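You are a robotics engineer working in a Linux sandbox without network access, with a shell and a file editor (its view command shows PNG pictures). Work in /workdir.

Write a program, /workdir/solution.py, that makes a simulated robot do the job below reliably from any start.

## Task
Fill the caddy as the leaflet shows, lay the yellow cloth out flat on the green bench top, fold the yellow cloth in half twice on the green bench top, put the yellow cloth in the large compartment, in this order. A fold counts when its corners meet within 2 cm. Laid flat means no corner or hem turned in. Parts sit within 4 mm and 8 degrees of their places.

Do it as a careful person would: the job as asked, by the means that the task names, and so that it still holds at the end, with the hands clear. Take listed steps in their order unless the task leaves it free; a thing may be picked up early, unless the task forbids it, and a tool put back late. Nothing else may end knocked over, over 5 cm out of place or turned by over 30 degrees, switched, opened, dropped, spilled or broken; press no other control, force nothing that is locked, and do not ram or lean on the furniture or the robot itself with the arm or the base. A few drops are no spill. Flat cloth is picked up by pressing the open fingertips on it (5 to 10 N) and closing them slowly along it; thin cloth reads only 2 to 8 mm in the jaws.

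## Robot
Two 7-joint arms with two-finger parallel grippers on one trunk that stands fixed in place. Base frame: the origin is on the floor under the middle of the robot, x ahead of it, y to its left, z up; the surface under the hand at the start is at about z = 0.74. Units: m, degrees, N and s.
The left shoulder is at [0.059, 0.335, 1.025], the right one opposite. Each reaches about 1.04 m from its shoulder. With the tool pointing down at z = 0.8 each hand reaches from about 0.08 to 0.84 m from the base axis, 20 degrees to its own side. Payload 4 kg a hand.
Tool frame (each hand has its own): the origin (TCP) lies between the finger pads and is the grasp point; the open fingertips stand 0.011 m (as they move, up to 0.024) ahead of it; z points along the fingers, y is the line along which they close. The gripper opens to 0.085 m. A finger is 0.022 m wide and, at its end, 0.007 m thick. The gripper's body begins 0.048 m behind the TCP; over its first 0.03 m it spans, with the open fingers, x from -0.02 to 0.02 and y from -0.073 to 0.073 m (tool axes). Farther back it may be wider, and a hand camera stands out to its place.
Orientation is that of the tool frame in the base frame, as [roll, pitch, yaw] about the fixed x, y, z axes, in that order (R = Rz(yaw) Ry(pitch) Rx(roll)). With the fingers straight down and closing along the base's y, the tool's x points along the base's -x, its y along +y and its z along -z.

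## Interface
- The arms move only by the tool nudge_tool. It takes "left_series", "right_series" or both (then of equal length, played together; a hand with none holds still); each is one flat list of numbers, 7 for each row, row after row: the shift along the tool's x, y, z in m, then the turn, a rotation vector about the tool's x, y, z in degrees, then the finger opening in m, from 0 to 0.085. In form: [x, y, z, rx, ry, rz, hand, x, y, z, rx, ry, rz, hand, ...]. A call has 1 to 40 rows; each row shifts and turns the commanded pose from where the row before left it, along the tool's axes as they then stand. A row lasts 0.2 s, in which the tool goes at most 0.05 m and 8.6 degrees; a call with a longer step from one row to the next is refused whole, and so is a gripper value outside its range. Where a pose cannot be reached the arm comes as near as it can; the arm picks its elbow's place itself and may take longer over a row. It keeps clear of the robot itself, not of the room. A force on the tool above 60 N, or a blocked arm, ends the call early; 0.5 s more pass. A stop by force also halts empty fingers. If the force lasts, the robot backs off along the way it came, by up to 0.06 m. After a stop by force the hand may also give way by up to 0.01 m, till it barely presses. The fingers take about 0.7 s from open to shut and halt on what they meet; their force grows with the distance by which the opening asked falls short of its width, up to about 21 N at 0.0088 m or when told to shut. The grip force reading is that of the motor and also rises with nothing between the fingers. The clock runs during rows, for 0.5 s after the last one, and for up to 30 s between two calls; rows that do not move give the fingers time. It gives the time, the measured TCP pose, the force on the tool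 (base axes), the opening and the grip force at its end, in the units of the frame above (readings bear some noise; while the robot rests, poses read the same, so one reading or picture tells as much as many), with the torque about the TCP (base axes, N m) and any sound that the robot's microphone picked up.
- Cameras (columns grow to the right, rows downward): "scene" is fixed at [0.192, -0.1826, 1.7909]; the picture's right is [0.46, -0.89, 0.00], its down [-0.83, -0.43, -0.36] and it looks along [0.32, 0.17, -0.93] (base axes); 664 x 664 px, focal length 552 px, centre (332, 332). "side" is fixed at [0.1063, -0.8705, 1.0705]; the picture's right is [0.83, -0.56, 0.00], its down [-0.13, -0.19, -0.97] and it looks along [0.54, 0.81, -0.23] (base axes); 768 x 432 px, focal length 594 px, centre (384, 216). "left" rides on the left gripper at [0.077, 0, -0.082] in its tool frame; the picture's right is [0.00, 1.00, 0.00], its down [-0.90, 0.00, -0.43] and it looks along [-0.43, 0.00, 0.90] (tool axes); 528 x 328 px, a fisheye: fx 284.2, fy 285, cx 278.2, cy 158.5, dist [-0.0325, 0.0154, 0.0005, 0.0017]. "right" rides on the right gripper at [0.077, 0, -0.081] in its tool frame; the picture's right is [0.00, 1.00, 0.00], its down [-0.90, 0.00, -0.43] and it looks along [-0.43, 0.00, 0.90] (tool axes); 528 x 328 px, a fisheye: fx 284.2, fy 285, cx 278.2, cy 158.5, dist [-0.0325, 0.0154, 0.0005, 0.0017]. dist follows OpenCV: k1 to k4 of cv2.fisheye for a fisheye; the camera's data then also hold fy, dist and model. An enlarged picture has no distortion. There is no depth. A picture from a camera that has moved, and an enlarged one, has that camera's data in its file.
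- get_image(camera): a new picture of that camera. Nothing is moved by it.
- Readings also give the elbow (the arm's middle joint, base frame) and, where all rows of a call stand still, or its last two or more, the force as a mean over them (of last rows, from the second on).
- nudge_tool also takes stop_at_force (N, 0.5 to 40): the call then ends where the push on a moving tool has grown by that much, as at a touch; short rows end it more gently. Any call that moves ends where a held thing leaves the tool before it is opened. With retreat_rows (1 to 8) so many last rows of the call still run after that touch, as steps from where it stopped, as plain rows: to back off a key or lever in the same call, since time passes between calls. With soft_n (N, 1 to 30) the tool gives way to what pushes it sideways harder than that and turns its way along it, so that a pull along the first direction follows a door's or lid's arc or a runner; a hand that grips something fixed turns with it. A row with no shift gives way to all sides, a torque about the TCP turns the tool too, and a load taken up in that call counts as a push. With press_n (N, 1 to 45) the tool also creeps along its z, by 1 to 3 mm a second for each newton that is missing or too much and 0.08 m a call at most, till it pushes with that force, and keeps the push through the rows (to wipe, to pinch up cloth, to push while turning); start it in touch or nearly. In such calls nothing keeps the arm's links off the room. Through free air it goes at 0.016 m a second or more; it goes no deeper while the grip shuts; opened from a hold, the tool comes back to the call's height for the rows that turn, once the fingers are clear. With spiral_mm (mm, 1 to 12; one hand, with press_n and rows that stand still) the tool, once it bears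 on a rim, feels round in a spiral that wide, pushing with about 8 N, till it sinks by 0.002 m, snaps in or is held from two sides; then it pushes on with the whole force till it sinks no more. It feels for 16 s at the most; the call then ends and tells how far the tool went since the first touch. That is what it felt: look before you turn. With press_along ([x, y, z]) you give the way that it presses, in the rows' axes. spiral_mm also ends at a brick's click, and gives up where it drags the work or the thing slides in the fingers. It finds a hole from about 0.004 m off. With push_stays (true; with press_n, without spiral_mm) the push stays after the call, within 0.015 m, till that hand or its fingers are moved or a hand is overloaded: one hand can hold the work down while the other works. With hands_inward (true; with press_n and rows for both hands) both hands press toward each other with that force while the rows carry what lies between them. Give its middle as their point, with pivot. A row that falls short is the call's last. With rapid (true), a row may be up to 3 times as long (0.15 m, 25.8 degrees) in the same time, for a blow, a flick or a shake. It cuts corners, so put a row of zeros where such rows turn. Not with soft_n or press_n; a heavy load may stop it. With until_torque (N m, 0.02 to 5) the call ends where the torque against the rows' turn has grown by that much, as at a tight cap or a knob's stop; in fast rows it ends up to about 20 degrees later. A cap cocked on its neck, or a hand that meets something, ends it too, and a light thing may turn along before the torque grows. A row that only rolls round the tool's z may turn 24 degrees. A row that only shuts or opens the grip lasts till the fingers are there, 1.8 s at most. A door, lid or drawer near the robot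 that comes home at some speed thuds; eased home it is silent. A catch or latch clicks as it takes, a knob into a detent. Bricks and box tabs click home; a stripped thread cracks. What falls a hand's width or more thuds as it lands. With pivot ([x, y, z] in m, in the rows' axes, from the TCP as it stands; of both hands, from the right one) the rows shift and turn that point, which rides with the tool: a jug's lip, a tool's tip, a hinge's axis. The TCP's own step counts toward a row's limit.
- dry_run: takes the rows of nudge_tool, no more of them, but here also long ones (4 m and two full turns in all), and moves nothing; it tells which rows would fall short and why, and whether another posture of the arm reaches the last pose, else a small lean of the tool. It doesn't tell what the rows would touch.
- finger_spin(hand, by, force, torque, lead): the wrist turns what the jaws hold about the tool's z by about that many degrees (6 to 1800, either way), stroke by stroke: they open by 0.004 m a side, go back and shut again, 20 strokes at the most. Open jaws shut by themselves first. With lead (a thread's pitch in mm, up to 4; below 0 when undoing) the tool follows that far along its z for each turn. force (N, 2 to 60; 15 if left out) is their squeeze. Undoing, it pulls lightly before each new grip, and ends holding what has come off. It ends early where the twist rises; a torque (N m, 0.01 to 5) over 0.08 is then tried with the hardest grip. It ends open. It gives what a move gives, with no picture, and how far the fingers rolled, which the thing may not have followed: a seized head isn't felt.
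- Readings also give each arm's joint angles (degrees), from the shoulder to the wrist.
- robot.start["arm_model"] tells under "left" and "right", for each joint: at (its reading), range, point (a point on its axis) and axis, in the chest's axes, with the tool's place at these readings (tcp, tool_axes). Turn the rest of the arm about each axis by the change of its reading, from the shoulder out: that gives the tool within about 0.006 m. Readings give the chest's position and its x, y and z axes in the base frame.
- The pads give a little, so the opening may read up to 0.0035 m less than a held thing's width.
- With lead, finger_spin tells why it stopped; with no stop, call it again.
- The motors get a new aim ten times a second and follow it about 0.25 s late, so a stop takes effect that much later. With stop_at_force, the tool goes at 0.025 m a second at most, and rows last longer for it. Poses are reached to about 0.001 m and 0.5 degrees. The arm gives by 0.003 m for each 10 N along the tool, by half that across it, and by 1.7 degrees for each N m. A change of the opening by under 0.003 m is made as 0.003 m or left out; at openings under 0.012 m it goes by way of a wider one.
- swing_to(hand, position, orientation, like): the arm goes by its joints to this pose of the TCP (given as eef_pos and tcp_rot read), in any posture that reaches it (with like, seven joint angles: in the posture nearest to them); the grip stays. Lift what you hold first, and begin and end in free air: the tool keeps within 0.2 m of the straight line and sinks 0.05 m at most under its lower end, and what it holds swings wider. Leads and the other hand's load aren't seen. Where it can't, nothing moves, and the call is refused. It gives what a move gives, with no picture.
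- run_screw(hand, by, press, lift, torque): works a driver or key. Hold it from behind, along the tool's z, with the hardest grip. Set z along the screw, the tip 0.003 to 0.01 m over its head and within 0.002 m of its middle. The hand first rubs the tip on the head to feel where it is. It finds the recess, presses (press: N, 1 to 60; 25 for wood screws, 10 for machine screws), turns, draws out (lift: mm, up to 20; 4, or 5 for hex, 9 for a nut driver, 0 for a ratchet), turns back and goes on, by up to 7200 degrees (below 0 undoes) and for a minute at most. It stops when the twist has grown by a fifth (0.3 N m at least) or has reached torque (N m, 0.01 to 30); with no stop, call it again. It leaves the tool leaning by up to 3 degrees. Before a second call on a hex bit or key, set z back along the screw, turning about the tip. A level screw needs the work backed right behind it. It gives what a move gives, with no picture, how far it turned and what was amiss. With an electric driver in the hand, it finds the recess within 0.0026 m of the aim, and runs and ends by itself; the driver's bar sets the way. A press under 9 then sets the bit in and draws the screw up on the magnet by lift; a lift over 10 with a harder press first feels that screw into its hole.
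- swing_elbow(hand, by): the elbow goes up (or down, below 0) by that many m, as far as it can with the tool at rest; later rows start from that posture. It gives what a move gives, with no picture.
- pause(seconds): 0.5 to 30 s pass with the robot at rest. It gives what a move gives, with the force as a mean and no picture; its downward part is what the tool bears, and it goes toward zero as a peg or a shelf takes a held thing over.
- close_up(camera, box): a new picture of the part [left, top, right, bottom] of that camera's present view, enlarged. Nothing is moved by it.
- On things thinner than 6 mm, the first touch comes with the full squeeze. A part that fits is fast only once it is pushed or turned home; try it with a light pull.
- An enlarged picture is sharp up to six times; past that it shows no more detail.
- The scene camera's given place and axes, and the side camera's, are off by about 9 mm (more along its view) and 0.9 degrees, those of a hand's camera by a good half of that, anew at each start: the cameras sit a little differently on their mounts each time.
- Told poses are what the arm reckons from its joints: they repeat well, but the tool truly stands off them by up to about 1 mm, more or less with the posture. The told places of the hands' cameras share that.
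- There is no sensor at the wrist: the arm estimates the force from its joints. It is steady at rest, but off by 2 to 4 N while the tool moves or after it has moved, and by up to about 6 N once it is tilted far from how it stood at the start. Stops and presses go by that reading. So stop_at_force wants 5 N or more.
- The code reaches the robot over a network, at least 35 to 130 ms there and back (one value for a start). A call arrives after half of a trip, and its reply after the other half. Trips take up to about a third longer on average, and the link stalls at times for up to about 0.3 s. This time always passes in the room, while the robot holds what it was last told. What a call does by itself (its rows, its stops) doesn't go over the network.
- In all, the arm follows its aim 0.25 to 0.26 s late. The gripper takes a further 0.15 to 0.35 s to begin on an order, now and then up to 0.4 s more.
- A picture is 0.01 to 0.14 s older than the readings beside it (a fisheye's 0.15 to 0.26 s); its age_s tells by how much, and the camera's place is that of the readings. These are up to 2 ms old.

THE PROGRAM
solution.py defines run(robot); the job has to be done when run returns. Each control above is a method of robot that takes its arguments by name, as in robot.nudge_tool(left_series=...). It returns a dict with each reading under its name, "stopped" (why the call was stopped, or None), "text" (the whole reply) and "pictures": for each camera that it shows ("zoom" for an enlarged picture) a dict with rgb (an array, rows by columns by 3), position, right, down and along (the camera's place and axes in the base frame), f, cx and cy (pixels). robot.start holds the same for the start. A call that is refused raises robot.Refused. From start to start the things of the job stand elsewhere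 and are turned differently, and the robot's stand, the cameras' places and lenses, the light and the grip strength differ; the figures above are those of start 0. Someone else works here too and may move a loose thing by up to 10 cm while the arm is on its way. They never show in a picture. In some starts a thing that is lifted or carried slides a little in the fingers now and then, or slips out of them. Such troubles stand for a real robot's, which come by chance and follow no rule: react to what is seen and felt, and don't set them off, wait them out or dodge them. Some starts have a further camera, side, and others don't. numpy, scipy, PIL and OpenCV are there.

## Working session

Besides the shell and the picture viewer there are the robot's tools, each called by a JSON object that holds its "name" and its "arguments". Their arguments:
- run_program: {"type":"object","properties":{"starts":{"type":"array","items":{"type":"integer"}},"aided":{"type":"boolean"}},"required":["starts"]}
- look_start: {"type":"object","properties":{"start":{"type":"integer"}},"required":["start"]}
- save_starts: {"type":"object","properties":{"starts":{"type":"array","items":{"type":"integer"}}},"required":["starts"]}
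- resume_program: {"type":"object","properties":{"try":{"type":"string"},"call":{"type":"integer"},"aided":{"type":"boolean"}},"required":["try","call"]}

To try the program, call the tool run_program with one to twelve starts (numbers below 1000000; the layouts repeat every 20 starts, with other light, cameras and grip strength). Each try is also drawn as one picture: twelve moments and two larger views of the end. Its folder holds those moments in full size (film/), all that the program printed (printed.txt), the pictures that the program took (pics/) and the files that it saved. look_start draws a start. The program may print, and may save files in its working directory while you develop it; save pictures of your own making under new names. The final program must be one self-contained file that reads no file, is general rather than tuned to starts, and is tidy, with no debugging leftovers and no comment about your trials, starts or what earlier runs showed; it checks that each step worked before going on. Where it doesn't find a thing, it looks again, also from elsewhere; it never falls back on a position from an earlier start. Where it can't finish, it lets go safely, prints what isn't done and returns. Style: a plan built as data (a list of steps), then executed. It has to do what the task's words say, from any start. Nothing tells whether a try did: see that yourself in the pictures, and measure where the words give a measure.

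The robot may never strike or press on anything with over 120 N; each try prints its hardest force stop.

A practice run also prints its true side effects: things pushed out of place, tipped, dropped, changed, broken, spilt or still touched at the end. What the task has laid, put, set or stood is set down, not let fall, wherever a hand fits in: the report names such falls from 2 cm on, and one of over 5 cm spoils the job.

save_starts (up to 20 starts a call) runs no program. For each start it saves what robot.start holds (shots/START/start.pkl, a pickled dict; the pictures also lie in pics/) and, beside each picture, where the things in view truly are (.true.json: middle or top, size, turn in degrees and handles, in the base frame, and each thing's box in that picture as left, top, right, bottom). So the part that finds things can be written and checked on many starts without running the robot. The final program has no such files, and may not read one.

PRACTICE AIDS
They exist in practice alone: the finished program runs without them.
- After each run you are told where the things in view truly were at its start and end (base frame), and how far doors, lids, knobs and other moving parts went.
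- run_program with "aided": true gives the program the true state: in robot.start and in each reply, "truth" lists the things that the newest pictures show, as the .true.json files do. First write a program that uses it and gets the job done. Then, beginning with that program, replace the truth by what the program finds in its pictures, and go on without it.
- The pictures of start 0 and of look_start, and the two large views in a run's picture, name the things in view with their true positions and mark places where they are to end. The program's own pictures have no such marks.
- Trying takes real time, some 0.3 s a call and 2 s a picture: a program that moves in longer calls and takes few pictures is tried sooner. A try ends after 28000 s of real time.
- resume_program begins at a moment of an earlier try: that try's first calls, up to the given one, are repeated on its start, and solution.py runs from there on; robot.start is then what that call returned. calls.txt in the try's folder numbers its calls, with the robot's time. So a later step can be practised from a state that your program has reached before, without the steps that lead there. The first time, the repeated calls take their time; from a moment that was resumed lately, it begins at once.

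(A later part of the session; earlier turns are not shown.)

```bash
cd /workdir/dev; cat src/75_holds.py
```

```text
# ---------------------------------------------------------------- holding and laying cloth

NIP_DEPTH = 0.034


def nod(angle):
    return turn_matrix(np.radians([0.0, angle, 0.0]))


@dataclass(frozen=True)
class Nip:
    """Where cloth is pinched up: the fingers meet at `point`, closing along `inward`, toward the cloth's body.

    With `still` at 1 the inner finger rests and the outer one goes the whole `span`; at 0 both go alike.
    In the air `inward` is turned by `slant` from the way that the cloth hangs.
    """
    point: np.ndarray
    inward: np.ndarray
    slant: float = 0.0
    span: float = 0.044
    still: float = 1.0
    wad: tuple = (0.0009, 0.025)    # the openings that tell of a good hold
    floor: float = 0.0              # height of what the cloth lies on
    roll: float = 0.0               # how far the fingers lean to point inward
    press: float = 8.0              # the push on the fingertips

    @staticmethod
    def at_corner(corner, slant=0.0):
        return Nip(corner.tip + NIP_DEPTH * corner.inward, corner.inward, slant)

    @staticmethod
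    def at_hem(edge, inward):
        return Nip(edge + 0.056 * inward, inward)

    @staticmethod
    def at_crease(point, inward):
        return Nip(point, inward, span=0.042, still=0.0, wad=(0.0009, 0.009), press=11)


@dataclass(frozen=True)
class Hold:
    """A hand at a Nip; `facing` (1 or -1) picks the side that its camera is on, `pitch` leans it that way."""
    arm: Arm
    nip: Nip
    facing: int
    pitch: float

    def pose(self, point, height, turn, opening):
        axes = turn @ spin(90 * self.facing) @ nod(self.pitch) @ FINGERS_DOWN
        height += 0.008 * abs(toward(self.pitch)[1])
        return Pose.from_axes(at_height(point, BENCH + height) - fingertip(opening) * axes[:, 2], axes)

    def on_bench(self, height, opening=0.0):
        nip = self.nip
        point = nip.point - nip.inward * nip.still * opening / 2
        height += nip.floor + abs(toward(nip.roll)[1]) * (opening / 2 + 0.007)
        return self.pose(point, height, spin(bearing(nip.inward)) @ nod(-nip.roll), opening)

    def in_lane(self, lane, offset, stage, face, opening=0.0):
        back, aside, height, sag, roll = stage
        turn = spin(lane.yaw) @ nod(sag) @ spin(face * self.nip.slant) @ nod(-roll) @ spin(90 - 90 * face)
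        return self.pose(lane.place([back, aside + face * offset]), height, turn, opening)


@dataclass(frozen=True)
class Lay:
    """How held cloth is laid in a lane, a Spot at the hands' last place that points along the trailing cloth.

    A stage of the `course` is: distance back along the lane, distance aside, height, slope of the cloth,
    lean of the fingers on it.
    """
    hang: float             # length of what trails from the fingers
    width: float
    course: tuple
    face: int = 1           # -1 lays it other face up, so that the creases of the pinch curl up and can be wiped out
    hoist: bool = False     # whether it has to hang clear before it is carried off
    lift: float = 0.033     # how far the fingers rise as they are drawn off it

    @property
    def parting(self):
        *_, low, _, roll = self.course[-1]
        return (-0.0008 * roll, 0, low + self.lift, 0, roll), (-0.0008 * roll - 0.005, 0, 0.11, 0, roll / 2)

    def ground(self):
        """Points round where the cloth will rest, and round all that it and the hands sweep."""
        def rim(front, back, half):
            return np.vstack([block(np.linspace(front, back, 7), (-half, half), [0.0]),
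                              block((front, back), np.linspace(-half, half, 7), [0.0])])[:, :2]
        back, aside, *_, roll = np.array(self.course).T
        return rim(-0.04, self.hang, self.width / 2), rim(-0.04 - 0.002 * roll[-1], back[0], self.width / 2 + aside.max())


@dataclass(frozen=True)
class Move:
    """Cloth taken up by one or two Holds `gap` apart, the first on the left as seen along it, and laid in a lane."""
    holds: tuple
    gap: float
    lay: Lay
    lane: Spot
    spares: tuple = ()      # Moves with the same Holds, in other lanes

    def poses(self, stage, opening=0.0):
        return {hold.arm: hold.in_lane(self.lane, side * self.gap / 2, stage, self.lay.face, opening)
                for hold, side in zip(self.holds, (1, -1))}

    def over_nips(self, height, opening=0.0):
        return {hold.arm: hold.on_bench(height, opening) for hold in self.holds}

    def approach(self):
        """Poses between the pinch and the head of the lane."""
        lay, nips = self.lay, [hold.nip for hold in self.holds]
        first, last = np.mean([nip.point for nip in nips], 0), self.lane.place(lay.course[0][:2])
        yaw = bearing(-across(nips[0].point - nips[1].point) if len(nips) > 1 else nips[0].inward)
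        share = min(0.5, 0.03 / length(last - first)) if lay.hoist else 0.5
        midway = Spot(first + share * (last - first), yaw + share * wrap(self.lane.yaw + 90 - 90 * lay.face - yaw))
        height = lay.course[0][2] * (1.0 if lay.hoist else 0.86)
        return [replace(self, lane=midway, lay=replace(lay, face=1)).poses((0, 0, height, 70, 75))]

    def resembles(self, other):
        return (self.lay.course == other.lay.course and length(self.lane.xy - other.lane.xy) < 0.08
                and abs(wrap(self.lane.yaw - other.lane.yaw)) < 13
                and [(hold.arm, hold.facing) for hold in self.holds] == [(hold.arm, hold.facing) for hold in other.holds])

    def keys(self):
        return [self.over_nips(0.05), *self.approach(), *map(self.poses, self.lay.course + self.lay.parting)]


class Tow(Move):
    """A Move in which the cloth is never lifted clear, so that its layers stay as they lie."""

    def approach(self):
        first, last = self.holds[0].nip.point, self.lane.place(self.lay.course[0][:2])
        share = min(0.45, 0.1 / length(last - first))
        return [replace(self, lane=Spot(first + part * (last - first), bearing(first - last)))
                .poses((0, *self.lay.course[0][1:])) for part in (share, 1 - share)]


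class Slide(Move):
    """A Move in which the open fingertips press on folded cloth and slide it, all of a piece, into its lane."""

    def over_nips(self, height, opening=0.0, share=0.0):
        hold, yaw = self.holds[0], bearing(self.holds[0].nip.inward)
        nip = replace(hold.nip, point=hold.nip.point + share * (self.lane.xy - hold.nip.point),
                      inward=toward(yaw + share * wrap(self.lane.yaw - yaw)))
        return {hold.arm: replace(hold, nip=nip).on_bench(height, nip.span)}

    def keys(self):
        return [self.over_nips(height, share=share) for share, height in ((0, 0), (0.5, 0), (1, 0), (1, 0.06))]


class Flip(Move):
    """A Move that scoops cloth up where it juts over the bench's end, with a finger under it, and turns it over."""

    def scoop(self, beyond, height, opening):
        """Poses with the lower fingertip at a height, this far beyond the place where it bites."""
        back, aside, _, sag, roll = self.lay.course[0]
        ahead, rise = np.abs(toward(roll)) * opening / 2
        return self.poses((back + beyond - ahead, aside, height + rise, sag, roll), opening)

    def over_nips(self, height, opening=0.0):
        return self.scoop(0.04, height - 0.03, self.holds[0].nip.span)

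    def approach(self):
        return [self.over_nips(0.0), self.scoop(0.0, -0.03, self.holds[0].nip.span)]


def arms_gap(postures):
    """The least distance between two arms' forearms and hands, given {arm: joints}."""
    bodies = []
    for arm, joints in postures.items():
        tip, axes, points, _ = arm.forward(joints)
        wrist = tip - arm.links[2] * axes[:, 2]
        centres = np.vstack([tip + HAND_BALLS[:, :3] @ axes.T, np.linspace(wrist, points[3], 6)])
        bodies.append((centres, np.concatenate([HAND_BALLS[:, 3], np.full(6, 0.08)])))
    (ones, radii), (others, more) = bodies
    return float(np.min(length(ones[:, None] - others) - radii[:, None] - more))


class Planner:
    """Finds hands and lanes for cloth."""

    PITCHES = (0, 10, -10, 20, -20)

    def __init__(self, place):
        self.place, self.bench = place, place.bench
        self.barred = []                # the Moves that the arms turned out not to manage

    def room(self, points):
        return self.bench.room(points, but=self.bench.cloth)

    def holds(self, arm, nip):
        """The Holds that an arm can take at a Nip, with their postures, the plainest first."""
        fingers = nip.point + np.outer([-nip.span * (1 + nip.still) / 2, nip.span * (1 - nip.still) / 2], nip.inward)
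        room = self.bench.compartment_room(fingers) if nip.floor else self.room(fingers)
        if min(room.min() - 0.02, self.bench.inset(fingers).min() - 0.005) < 0:
            return []
        holds = (Hold(arm, nip, facing, pitch) for pitch in self.PITCHES for facing in (1, -1))
        return [(hold, joints) for hold in holds if (joints := arm.posture(hold.on_bench(0.0))) is not None
                and arm.posture(hold.on_bench(0.06, nip.span)) is not None]

    def crews(self, nips, clearance=0.015):
        """Ways to share Nips out among the hands: each a list of (Hold, posture), the plainest first."""
        crews = []
        for arms in itertools.permutations(self.place.arms, len(nips)):
            if arms[0].sign * (nips[0].point - nips[-1].point)[1] < 0:
                continue
            for crew in itertools.product(*(self.holds(arm, nip) for arm, nip in zip(arms, nips))):
                gap = arms_gap({hold.arm: joints for hold, joints in crew}) if len(crew) > 1 else 1.0
                if gap > clearance:
                    twist = sum(abs(np.degrees(joints[6])) for _, joints in crew)
                    crews.append((sum(abs(hold.pitch) for hold, _ in crew) + twist / 40 - 200 * min(gap, 0.05), crew))
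        return [crew for _, crew in sorted(crews, key=lambda pair: pair[0])]

    def lanes(self, holds, gap, lay, home):
        """Lanes with room for a Lay, within the arms' reach and near `home`, the best first: (cost, Lay, lane)."""
        grid = block(np.arange(0.2, 0.86, 0.02), np.arange(-0.4, 0.66, 0.03), [0.0])[:, :2]
        if len(holds) > 1:
            yaws = [(turn + 90 - 90 * holds[0].arm.sign * lay.face, abs(turn) / 400) for turn in range(-36, 37, 12)]
        else:
            yaws = [(bearing(lay.face * holds[0].nip.inward) + turn, abs(turn) / 3000) for turn in range(-180, 180, 15)]
        rest, sweep = lay.ground()
        lanes = []
        for yaw, cost in yaws:
            turned = Move(holds, gap, lay, Spot(np.zeros(2), yaw))
            resting, swept = (grid[:, None] + turned.lane.place(points) for points in (rest, sweep))
            room = np.minimum(self.room(swept).min(1), self.bench.inset(resting).min(1))
            if len(holds) == 1:
                room = np.minimum(room, self.bench.inset(grid + turned.lane.place(lay.course[0][:2])) - 0.09)
            spare = np.min([arm.spare_reach(at_height(grid, 0.0) + pose.pos - arm.links[2] * pose.axes[:, 2])
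                            for stage in lay.course + lay.parting for arm, pose in turned.poses(stage).items()], 0)
            cost += length(resting.mean(1) - home) + 4 * np.maximum(0.04 - room, 0) + 4 * np.maximum(0.04 - spare, 0)
            lanes += [(cost[k], lay, Spot(grid[k], yaw)) for k in np.flatnonzero((room > 0.005) & (spare > 0.01))]
        lanes.sort(key=lambda lane: lane[0])
        return lanes[:8] + lanes[8:200:12]

    def feasible(self, move, postures):
        """Whether the arms get through a Move, given {arm: joints} over its Nips."""
        if any(map(move.resembles, self.barred)):
            return False
        state = {arm: (pose, postures[arm]) for arm, pose in move.over_nips(0.0).items()}
        for poses in move.keys():
            for arm, goal in poses.items():
                state[arm] = arm.wind(state[arm][1], state[arm][0], goal, short=True)
                if state[arm][0] is None or arm.posture(goal, 5) is None:
                    return False
            if len(state) > 1 and arms_gap({arm: joints for arm, (_, joints) in state.items()}) < 0.0:
                return False
        return True

    def move(self, nips, gap, lanes, kind=Move):
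        """The best Move for these Nips into one of the `lanes(holds)`, or None."""
        options = []
        for rank, crew in enumerate(self.crews(nips)[:6 if len(nips) > 1 else 14]):
            holds = tuple(hold for hold, _ in crew)
            postures = {hold.arm: hold.arm.arrival(hold.on_bench(0.06), CRUISE, joints) for hold, joints in crew}
            options += [(cost + 0.03 * rank, kind(holds, gap, lay, lane), postures) for cost, lay, lane in lanes(holds)]
        options.sort(key=lambda option: option[0])
        for _, move, postures in options:
            if self.feasible(move, postures):
                return replace(move, spares=tuple(other for _, other, same in options if same is postures))
        return None

    def flip(self, lay, lane):
        """The plainest Flip of the left hand in a lane, or None."""
        arm, nip = self.place.rig.left, Nip(lane.place(lay.course[0][:2]), -toward(lane.yaw), span=0.06, wad=(0.0016, 0.006))
        for pitch, facing in itertools.product(self.PITCHES, (1, -1)):
            move = Flip((Hold(arm, nip, facing, pitch),), 0.0, lay, lane)
            start = move.over_nips(0.07)[arm]
            joints = arm.posture(move.over_nips(0.0)[arm])
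            if joints is not None and self.feasible(move, {arm: arm.arrival(start, CRUISE, joints)}):
                return move
        return None

    def confirm(self, move):
        """The Move, or one of its spares, that the arms get through from where they now stand over its Nips."""
        postures = {hold.arm: hold.arm.joints for hold in move.holds}
        for option in (move, *move.spares):
            if self.feasible(option, postures):
                if len(postures) == 1 or self.place.rig.gets_through(option.keys()):
                    if option is not move: log('  other lane',option.lane.xy,round(option.lane.yaw))
                    return option
                self.barred.append(option)
        self.barred.append(move)
        raise Mishap("the arms stand awkwardly")

    def move_home(self, nips, gap, lay, home):
        return self.move(nips, gap, lambda holds: self.lanes(holds, gap, lay, home))
```

```bash
cd /workdir/dev; sed -n 1,420p src/80_cloth.py
```

```text
# ---------------------------------------------------------------- spreading, folding and stowing the cloth

TRAIL = Lay(0.36, 0.2, face=-1, course=(
    (0.418, 0, 0.378, 65, 90), (0.202, 0, 0.18, 40, 67), (0.018, 0, 0.01, 0, 20),
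    (0.012, 0.021, 0.01, 0, 20), (0.005, -0.021, 0.01, 0, 20), (0, 0, 0.01, 0, 20)))
FETCH = Lay(0.26, 0.2, face=-1, hoist=True, course=((0.32, 0, 0.31, 65, 90), (0.15, 0, 0.13, 40, 67), (0, 0, 0.01, 0, 20)))
SPREAD = Lay(0.275, CLOTH_SIDE, face=-1, course=(
    (0.355, 0, 0.292, 65, 90), (0.275, 0, 0.255, 58, 86), (0.143, 0, 0.138, 40, 63), (0.03, 0, 0.008, 0, 12),
    (0.02, 0.035, 0.008, 0, 12), (0.008, -0.035, 0.008, 0, 12), (0, 0, 0.008, 0, 12)))
FIRST_FOLD = Lay(0.135, CLOTH_SIDE, hoist=True, course=(
    (0.235, 0, 0.153, 65, 90), (0.135, 0, 0.115, 58, 86), (0.062, 0, 0.068, 40, 76), (0, 0, 0.013, 0, 38)))
OVERHANG, BITE, ASIDE = 0.025, 0.019, 0.05
FLAP = CLOTH_SIDE / 2 - BITE
SECOND_FOLD = Lay(FLAP, CLOTH_SIDE / 2, face=-1, lift=0.014, course=(
    (2 * FLAP, 0, 0.012, 0, -45),
    *((FLAP * (1 + toward(angle)[0]), 0, 0.004 + FLAP * toward(angle)[1], 0, max(-45, min(angle - 90, 58)))
      for angle in range(20, 161, 20)),
    (0, 0, 0.024, 0, 58)))
SLIDE = Lay(0.0, 0.0, course=())
STOW = Lay(0.18, 0.21, course=((0.3, 0, 0.06, 0, 35), (0.2, 0, 0.06, 0, 35), (0.1, 0, 0.045, 0, 30), (0, 0, 0.019, 0, 13)))
CORNER_GAP = CLOTH_SIDE - np.sqrt(2) * NIP_DEPTH
# For cloth in so many layers: the least and the most that its outline measures when it lies neatly.
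NEAT = {1: ((0.284, 0.284), (0.306, 0.306)), 2: ((0.284, 0.141), (0.307, 0.156)), 4: ((0.143, 0.143), (0.1605, 0.158))}


class Spoilt(Exception):
    """The cloth has to be laid out anew."""


class Folder:
    """Spreads the cloth, folds it and puts it into the caddy."""

    GOES = 60

    def __init__(self, place):
        self.place, self.rig, self.bench = place, place.rig, place.bench
        self.planner = Planner(place)
        self.dice = np.random.default_rng(0)
        self.home = self.find_home()
        self.where = Spot(self.bench.cloth.middle(self.home), 90.0)
        self.views, self.sheet, self.layers = [], None, 0
        self.last = None                # the Move by which it was laid
        self.closed = None              # the way from its middle to the side or corner that its folds have closed
        self.hand = 0                   # 1 or -1, for the two mirror images in which it can lie folded twice
        self.misses = []                # where the fingers got no hold since it was laid
        self.wiped = []                 # the Lacks that were wiped since then

    def find_home(self):
        """The middle of the roomiest place on the bench that is handy for both arms."""
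        grid = block(np.arange(0.35, 0.7, 0.01), np.arange(-0.2, 0.4, 0.01), [0.0])[:, :2]
        room = np.minimum(self.planner.room(grid), self.bench.inset(grid))
        return grid[np.argmin(length(grid - (0.5, 0.05)) + 3 * np.maximum(0.22 - room, 0))]

    # ---- looking

    def see(self, floor=BENCH):
        """The cloth as it lies now."""
        for shift in ((0.0, 0.0), (-0.06, 0.03), None):
            self.sheet = self.look(floor)
            if self.sheet is not None:
                note(self,self.sheet)
                return self.sheet
            if shift is not None:
                self.place.survey(shift)
                self.where = replace(self.where, xy=self.bench.cloth.middle(self.home))
        raise Trouble("the cloth is not in sight")

    def look(self, floor):
        """The cloth, if it is about where it was, from as many views as it takes to see all its outline."""
        arm = self.rig.left if self.where.xy[1] > -0.05 else self.rig.right
        heading = min((self.where.yaw + 90, self.where.yaw - 90), key=lambda h: abs(wrap(h - arm.aim.heading)))
        views, target = [], self.where.xy
        for _ in range(4):
            views.append(self.place.look_at(arm, at_height(target, BENCH), 0.46, heading, None))
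            sheet = self.outline(views, floor, 0.45, 0.002)
            if sheet is None:
                return None
            pixels = views[-1].project(at_height(sheet.line, floor))
            box = np.clip([pixels.min(0) - 16, pixels.max(0) + 16], 0, views[-1].rgb.shape[1::-1])
            views[-1:] = [self.place.eyes[arm].look(box.ravel()), views[-1]]
            self.where = sheet.spot
            if not len(sheet.unseen):
                break
            target = (sheet.spot.xy + sheet.unseen.mean(0)) / 2
        self.views = views
        return self.outline(views, floor, 0.26, 0.001)

    def outline(self, views, floor, reach, cell):
        chart = Chart(views, floor + 0.003, self.where.xy, reach, cell)
        lines = chart.outlines(is_yellow(chart))
        return Sheet(chart, lines[0]) if lines and area(lines[0]) > 0.004 else None

    def has_moved(self, sheet, arms):
        """Whether the hands' cameras show the cloth anywhere else than where it was seen."""
        chart = Chart([self.place.eyes[arm].look(None) for arm in arms], BENCH + 0.003, self.where.xy, 0.3, 0.002)
        gaps = sheet.patch.gap(chart.points)
        astray = (is_green(chart) & (gaps < -0.007)) | (is_yellow(chart) & (gaps > 0.03))
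        log('  astray',int(astray.sum()*4))
        return astray.sum() * chart.cell ** 2 > 0.0006

    # ---- handling

    def come_over(self, poses, opening):
        """Brings hands to their poses over the cloth, and makes sure that it is still there."""
        for arm in set(self.place.arms) - set(poses):
            self.place.park(arm)
        sheet, self.sheet = self.sheet, None
        for arm in sorted(poses, key=lambda arm: length(arm.aim.pos[:2] - self.where.xy)):
            self.place.reach(arm, poses[arm], opening=opening, speed=0.24, still=2)
        if self.layers and self.has_moved(sheet, poses):
            raise Mishap("it is not where it was")

    def stroke(self, holds, openings):
        """Sets the fingertips down and runs them through these openings."""
        self.rig.move({hold.arm: [hold.on_bench(0.006, openings[0])] for hold in holds}, speed=0.15)
        asked = [openings[0]] * 3 + list(openings) + [openings[-1]] * 2
        reached = [openings[0]] * 5 + list(openings)
        self.rig.play({hold.arm: [(hold.on_bench(0.006, now), next_) for now, next_ in zip(reached, asked)]
                       for hold in holds}, press_n=holds[0].nip.press)

    @staticmethod
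    def holding(move):
        return all(hold.nip.wad[0] < hold.arm.width < hold.nip.wad[1] for hold in move.holds)

    def run(self, *keys, **options):
        """Runs the hands through key poses; returns why they stopped, or None."""
        return self.rig.move({arm: [poses[arm] for poses in keys] for arm in keys[0]}, short=True, **options)

    def shake_off(self, poses, **options):
        """Takes the hands to poses, also where cloth leaves the fingers on the way."""
        for _ in range(3):
            if not let_slip(self.run(poses, **options)):
                break

    def carry(self, move, keys, **options):
        """Runs the held cloth through key poses."""
        stopped = self.run(*keys, **options)
        if not self.holding(move):
            raise Mishap("it slipped out of the fingers")
        if stopped or any(length(arm.pose.pos - pose.pos) > 0.02 for arm, pose in keys[-1].items()):
            self.planner.barred.append(move)
            log('STOPPED',stopped,[round(length(arm.pose.pos-pose.pos),3) for arm,pose in keys[-1].items()])
            raise Mishap("the hands did not get through with it")

    def gather(self, holds):
        """Closes the fingers along the cloth and takes the push off them."""
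        span = holds[0].nip.span
        self.stroke(holds, np.linspace(span, 0.0, int(span / 0.0065) + 2))
        w=[h.arm.width for h in holds]
        self.rig.play({hold.arm: [(hold.arm.aim.shifted(0.001 * min(row, 6) * UP), 0.0) for row in range(1, 9)]
                       for hold in holds})
        log('  gathered',w,[h.arm.width for h in holds])

    def pinch(self, move):
        """Pinches the cloth up under the hands and lifts it a little."""
        self.gather(move.holds)
        if self.holding(move):
            self.run(move.over_nips(0.05), speed=0.1)
        log('  lifted',[], [h.arm.width for h in move.holds])
        if not self.holding(move):
            self.misses += [hold.nip.point for hold in move.holds if hold.arm.width < hold.nip.wad[0]]
            self.let_go(move)
            raise Mishap("the fingers did not get hold of it")

    def let_go(self, move):
        """Lets go of the cloth where it was taken up."""
        self.shake_off(move.over_nips(0.012), speed=0.1)
        self.rig.grip({hold.arm: 0.03 for hold in move.holds}, 3)
        self.shake_off(move.over_nips(0.1))

    def put_back(self, move):
        """Sets what the hands still hold down in the middle of the bench."""
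        shift = self.home - np.mean([hold.nip.point for hold in move.holds], 0)
        move = replace(move, holds=[replace(hold, nip=replace(hold.nip, point=hold.nip.point + shift, floor=0.0))
                                    for hold in move.holds])
        self.where = replace(self.where, xy=self.home)
        self.last, self.misses, self.wiped = None, [], []
        self.shake_off({hold.arm: hold.arm.aim.at(max(hold.arm.aim.pos[2], BENCH + 0.09)) for hold in move.holds})
        self.shake_off(move.approach()[0])
        self.let_go(move)

    def tauten(self, move, gap):
        """Draws the hands apart till the cloth is taut, to this gap at most; returns the Move with the gap reached."""
        stopped = self.run(replace(move, gap=gap).poses(move.lay.course[0]), speed=0.03, stop_at_force=6)
        tips = [hold.arm.pose.pos + fingertip(0.0) * hold.arm.pose.axes[:, 2] for hold in move.holds]
        log('  taut',bool(stopped),round(move.gap,3),round(length(tips[0]-tips[1]),3))
        return replace(move, gap=min(length(tips[0] - tips[1]) - 0.004 * bool(stopped), gap))

    def release(self, move):
        """Opens the leaning fingers so that the lower one stays where it is, and draws them away."""
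        lay = move.lay
        rise = 0.55 * toward(lay.course[-1][-1])[1]
        steps = list(zip((0, 0, 0.008, 0.016, 0.024), (0.008, 0.016, 0.024, 0.024, 0.024)))
        self.rig.play({hold.arm: [(hold.arm.aim.shifted(rise * now * UP), asked) for now, asked in steps]
                       for hold in move.holds})
        for stage in lay.parting:
            self.shake_off(move.poses(stage, 0.024), speed=0.1)
        self.where = Spot(move.lane.place([lay.hang / 2 - 0.01, 0.0]), move.lane.yaw + 90 * (lay.width > lay.hang))
        self.last, self.misses, self.wiped = move, [], []

    def perform(self, move, gap=0.0):
        """Takes the cloth up, draws it out to a gap, lays it along its lane and lets go of it."""
        log('move',[(h.arm.side,h.facing,h.pitch,h.nip.point.round(3).tolist()) for h in move.holds],round(move.gap,3),move.lane.xy,round(move.lane.yaw),'face',move.lay.face)
        MOVES.append((len(SHOTS),[(h.nip.point,h.nip.inward) for h in move.holds],move.lane.xy,move.lane.yaw))
        span = move.holds[0].nip.span
        self.come_over(move.over_nips(0.06, span), span)
        self.transfer(self.planner.confirm(move), gap)

    def transfer(self, move, gap=0.0):
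        """Performs a Move with the hands already over its Nips."""
        self.pinch(move)
        try:
            self.carry(move, [*move.approach(), move.poses(move.lay.course[0])], speed=0.15, still=2)
            drawn = self.tauten(move, gap) if gap > move.gap + 0.002 else move
            self.carry(drawn, [drawn.poses(stage) for stage in move.lay.course[1:]], speed=0.1, still=1)
            log('  laid',[h.arm.width for h in move.holds],*[h.arm.force.round() for h in move.holds])
        except Mishap:
            self.put_back(move)
            raise
        self.release(drawn)

    # ---- spreading

    def missed(self, nip):
        """How often the fingers have got no hold about there."""
        return sum(length(nip.point - point) < 0.025 for point in self.misses)

    @staticmethod
    def pairs(sheet):
        """Pairs of Nips worth lifting the cloth by: (worth, left Nip, right Nip, gap to draw them out to)."""
        for one, other in itertools.permutations(sheet.corners, 2):
            chord = one.tip - other.tip
            body = unit(-across(chord))
            if (sheet.line.mean(0) - one.tip) @ body > 0 and 0.17 < length(chord) < CLOTH_SIDE + 0.008:
                square = min(one.inward @ unit(body - unit(chord)), other.inward @ unit(body + unit(chord)))
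                worth = one.trust * other.trust * np.exp(square - 1)
                yield worth, Nip.at_corner(one, -45), Nip.at_corner(other, 45), CORNER_GAP + 0.003
        for corner, way in itertools.product(sheet.corners, (1, -1)):
            run = min(sheet.straight(corner, way) - 0.02, 0.25)
            if run > 0.16:
                nips = (Nip.at_corner(corner, -45 * way), Nip.at_hem(*sheet.hem_point(corner, way, run)))
                yield (0.12 * corner.trust * run / CLOTH_SIDE, *nips[::way], 0.0)

    def hang_out(self, sheet):
        """Lifts the cloth by two promising places and lays it out again; tells whether there are any."""
        pairs = [(worth * 0.3 ** (self.missed(left) + self.missed(right)), left, right, gap)
                 for worth, left, right, gap in self.pairs(sheet)]
        options = [(worth * weight * self.dice.uniform(0.75, 1.0), face, *rest) for worth, *rest in pairs
                   for face, weight in ((-1, 1.0), (1, 0.3 if sheet.cover > 0.8 else 0.65)) if worth > 0.04]
        for worth, face, left, right, gap in sorted(options, key=lambda option: -option[0])[:10]:
            span = min(length(left.point - right.point), CORNER_GAP)
            move = self.planner.move_home((left, right), span, replace(SPREAD, face=face), self.home)
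            if move is not None:
                log('pair',round(worth,2),'hem' if gap==0 else '')
                self.perform(move, gap)
                return True
            log('  no move for',round(worth,2),face)
        return False

    def toss(self, sheet):
        """Lifts the cloth by one of its likeliest corners and trails it over the bench."""
        corners = sorted(sheet.corners, key=lambda corner: corner.angle - 100 * corner.trust + self.dice.uniform(0, 30)
                         + 40 * self.missed(Nip.at_corner(corner)))
        for corner, face in itertools.product(corners if len(self.misses) < 4 else [], (-1, 1)):
            nip = Nip.at_corner(corner)
            if self.missed(nip):
                nip = replace(nip, point=nip.point + 0.008 * nip.inward, span=0.06, roll=5)
            move = self.planner.move_home((nip,), 0.0, replace(TRAIL, face=face), self.home)
            if move is not None:
                log('toss',round(corner.angle),round(corner.trust,2))
                return self.perform(move)
        self.fetch(sheet)

    def fetch(self, sheet):
        """Lifts the cloth wherever a hand can, on the bench or in the large compartment, and trails it over the bench."""
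        points = sheet.chart.points[::10, ::10].reshape(-1, 2)
        inside = self.bench.compartment_room(points)
        ease = np.minimum(np.maximum(inside, self.planner.room(points)) - 0.04, -sheet.patch.gap(points))
        for k in np.argsort(-ease * self.dice.uniform(0.5, 1.0, len(ease)))[:min(12, np.sum(ease > 0.005))]:
            floor = CADDY_FLOOR - BENCH if inside[k] > 0 else 0.0
            nip = Nip(points[k], toward(self.dice.uniform(0, 360)), span=0.06, still=0.0, floor=floor)
            move = self.planner.move_home((nip,), 0.0, FETCH, self.home)
            if move is not None:
                log('fetch')
                return self.perform(move)
        raise Trouble("no hand can take the cloth up")

    def wipe(self, lacks):
        """Strokes the cloth out toward one or two Lacks, which flattens ridges and what is turned up there."""
        for choice in [*itertools.combinations(lacks, 2), *itertools.combinations(lacks, 1)]:
            nips = [Nip(lack.point + min(0.058 + lack.depth, 0.082) * lack.inward, lack.inward, span=0.084, roll=-2, press=7)
                    for lack in choice]
            for crew in self.planner.crews(nips, 0.05)[:1]:
                holds = [hold for hold, _ in crew]
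                log('wipe',[(h.arm.side,h.pitch,h.nip.point.round(3).tolist()) for h in holds])
                MOVES.append((len(SHOTS),[(h.nip.point,h.nip.inward) for h in holds],holds[0].nip.point,0))
                self.wiped += choice
                self.come_over({hold.arm: hold.on_bench(0.06) for hold in holds}, 0.0)
                self.stroke(holds, np.linspace(0.0, 0.084, 11))
                self.shake_off({hold.arm: hold.on_bench(0.06, 0.084) for hold in holds})
                return True
        return False

    def worth_wiping(self, lack):
        """Whether what lacks lies on top, and has given way to every stroke so far."""
        before = [other.depth for other in self.wiped if length(other.point - lack.point) < 0.05]
        return lack.ruffled and lack.depth < min([0.055, *before]) - 0.004

    def spread(self):
        covers, self.layers, self.wiped = [], 0, []
        for _ in range(self.GOES):
            try:
                sheet = self.see()
                lacks = [lack for lack in sheet.lacks((CLOTH_SIDE, CLOTH_SIDE)) if lack.depth > 0.0115]
                log('  lacks',[(int(l.depth*1000),'R'*int(l.ruffled)) for l in lacks[:5]])
                if not lacks:
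                    return
                if sheet.cover > 0.8 and len(self.wiped) < 6 and self.wipe(list(filter(self.worth_wiping, lacks))[:3]):
                    continue
                covers.append(sheet.cover)
                stuck = len(covers) > 2 and max(covers[-2:]) < min(covers[-3] + 0.05, 0.75)
                if stuck or sheet.cover < 0.33 or not self.hang_out(sheet):
                    covers = []
                    self.toss(sheet)
            except Mishap as mishap:
                print(f"cloth: {mishap}")
                log('MISHAP',mishap)
                self.place.retire()
        raise Trouble("the cloth does not come to lie flat")

    # ---- folding

    def expect(self, layers, floor=BENCH, slack=0.0):
        """Looks at the cloth, which should lie neatly in so many layers, give or take some slack."""
        sheet = self.sheet if self.sheet is not None else self.see(floor)
        least, most = NEAT[layers]
        lack = sheet.lacks(CLOTH_SIDE * np.array({1: (1, 1), 2: (1, 0.5), 4: (0.5, 0.5)}[layers]))[0].depth
        fill = area(sheet.line) / sheet.size.prod()
        log('expect',layers,(sheet.size*1000).round(),'lack',round(lack*1000),'fill %.3f'%fill)
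        if max(*(least - sheet.size), *(sheet.size - most), lack - 0.0125, (0.93 - fill) * CLOTH_SIDE / 2) > slack:
            raise Spoilt("it does not lie as it should")
        self.layers = layers
        return sheet

    def fold_once(self):
        """Pinches the flat cloth up along its middle with both hands and lays it down doubled."""
        spot, gap, options = self.expect(1).spot, CLOTH_SIDE - 0.037, []
        for trail in (toward(spot.yaw + turn) for turn in (0, 90, 180, 270)):
            nips = [Nip.at_crease(spot.xy + side * gap / 2 * across(trail), trail) for side in (1, -1)]
            move = self.planner.move_home(nips, gap * 1.023, FIRST_FOLD, self.home)
            if move is not None:
                curled_below = self.last is not None and trail @ toward(self.last.lane.yaw) > -0.5
                options.append((sum(abs(hold.pitch) for hold in move.holds) + abs(wrap(move.lane.yaw - bearing(trail))) / 10
                                + 15 * curled_below + self.dice.uniform(0, 5), move))
        if not options:
            raise Spoilt("the hands cannot reach its middle")
        move = min(options, key=lambda option: option[0])[1]
        log('fold 1 along last trail',self.last and round(move.holds[0].nip.inward@toward(self.last.lane.yaw),1))
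        self.perform(move)
        self.closed = -toward(self.last.lane.yaw)
        self.expect(2)

    def plan_slide(self, start, goal, size):
        """A Slide of the folded cloth from one Spot to another that keeps clear of things, or None."""
        rim = block(*(np.linspace(-0.5, 0.5, 5) * side for side in size), [0.0])
        for share in np.linspace(0.15, 1, 7):
            passing = Spot(start.xy + share * (goal.xy - start.xy), start.yaw + share * wrap(goal.yaw - start.yaw))
            if self.planner.room(passing.place(rim)).min() < 0.0:
                return None
        for turn in (0, 90):
            nip = Nip(start.xy, toward(start.yaw + turn), span=0.084, still=0.0, press=6)
            move = self.planner.move((nip,), 0.0, lambda _: [(0.0, SLIDE, replace(goal, yaw=goal.yaw + turn))], Slide)
            if move is not None:
                return move
        return None

    def slide(self, move):
        """Presses the open fingertips on the folded cloth and slides it along."""
        arm, nip = move.holds[0].arm, move.holds[0].nip
        turn = wrap(move.lane.yaw - bearing(nip.inward))
        log('slide',arm.side,move.holds[0].facing,move.holds[0].pitch,nip.point,move.lane.xy,round(turn))
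        self.come_over(move.over_nips(0.06), nip.span)
        self.planner.confirm(move)
        self.run(move.over_nips(0.008), speed=0.1, still=1)
        count = min(int(max(length(move.lane.xy - nip.point) / 0.022, abs(turn) / 5)) + 3, 32)
        shares = [0.0] * 6 + [*eased(count), 1.0, 1.0]
        self.rig.bear_down(arm, [move.over_nips(0.008, share=share)[arm] for share in shares], nip.press)
        self.where = Spot(move.lane.xy, self.where.yaw + turn)
        self.closed = toward(bearing(self.closed) + turn)
        self.shake_off(move.over_nips(0.06, share=1.0))

    def plan_flip(self, strip):
        """The Flip for the doubled cloth at a Spot that points out over the bench's end, or None if it lies amiss."""
        end = self.bench.left_end()
        overhang = end.local(strip.place([CLOTH_SIDE / 2, 0.0]))[0]
        if -0.0025 < overhang - OVERHANG < 0.005 and abs(wrap(strip.yaw - end.yaw)) < 5:
            return self.planner.flip(SECOND_FOLD, replace(strip, xy=strip.place([-SECOND_FOLD.hang, self.hand * ASIDE])))
        return None

    def slide_to_end(self, strip):
        """Slides the doubled cloth to where its end juts a little over the bench's left end."""
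        end = self.bench.left_end()
        goals = [replace(end, xy=end.place([OVERHANG + 0.001 - CLOTH_SIDE / 2, aside])) for aside in np.arange(-0.3, 0.3, 0.02)]
        goals = [goal for goal in goals if self.bench.inset(goal.xy) > CLOTH_SIDE / 4 + 0.015]
        for goal in sorted(goals, key=lambda goal: abs(goal.xy[0] - 0.43) + self.dice.uniform(0, 0.02))[:8]:
            move = self.plan_flip(goal) and self.plan_slide(strip, goal, (CLOTH_SIDE, CLOTH_SIDE / 2))
            if move is not None:
                return self.slide(move)
        raise Spoilt("no hand can slide it to the bench's end")

    def turn_over(self, move):
        """Takes hold of the jutting end, with one finger under both layers, and lays it on the other end."""
        arm, span, height = move.holds[0].arm, move.holds[0].nip.span, move.lay.course[0][2]
        log('flip',move.holds[0].facing,move.holds[0].pitch,move.lane.xy,round(move.lane.yaw))
        self.come_over(move.over_nips(0.07), span)
        self.planner.confirm(move)
        if not self.run(*move.approach(), speed=0.1, still=1) and not self.run(move.scoop(0.0, height, span), speed=0.06, still=2):
            log('  under',arm.force)
            openings = [span, span, *np.linspace(span, 0.0, 9), 0.0, 0.0, 0.0, 0.0]
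            self.rig.play({arm: [(move.scoop(0.0, height, now)[arm], next_) for now, next_ in zip(openings, openings[2:])]})
```

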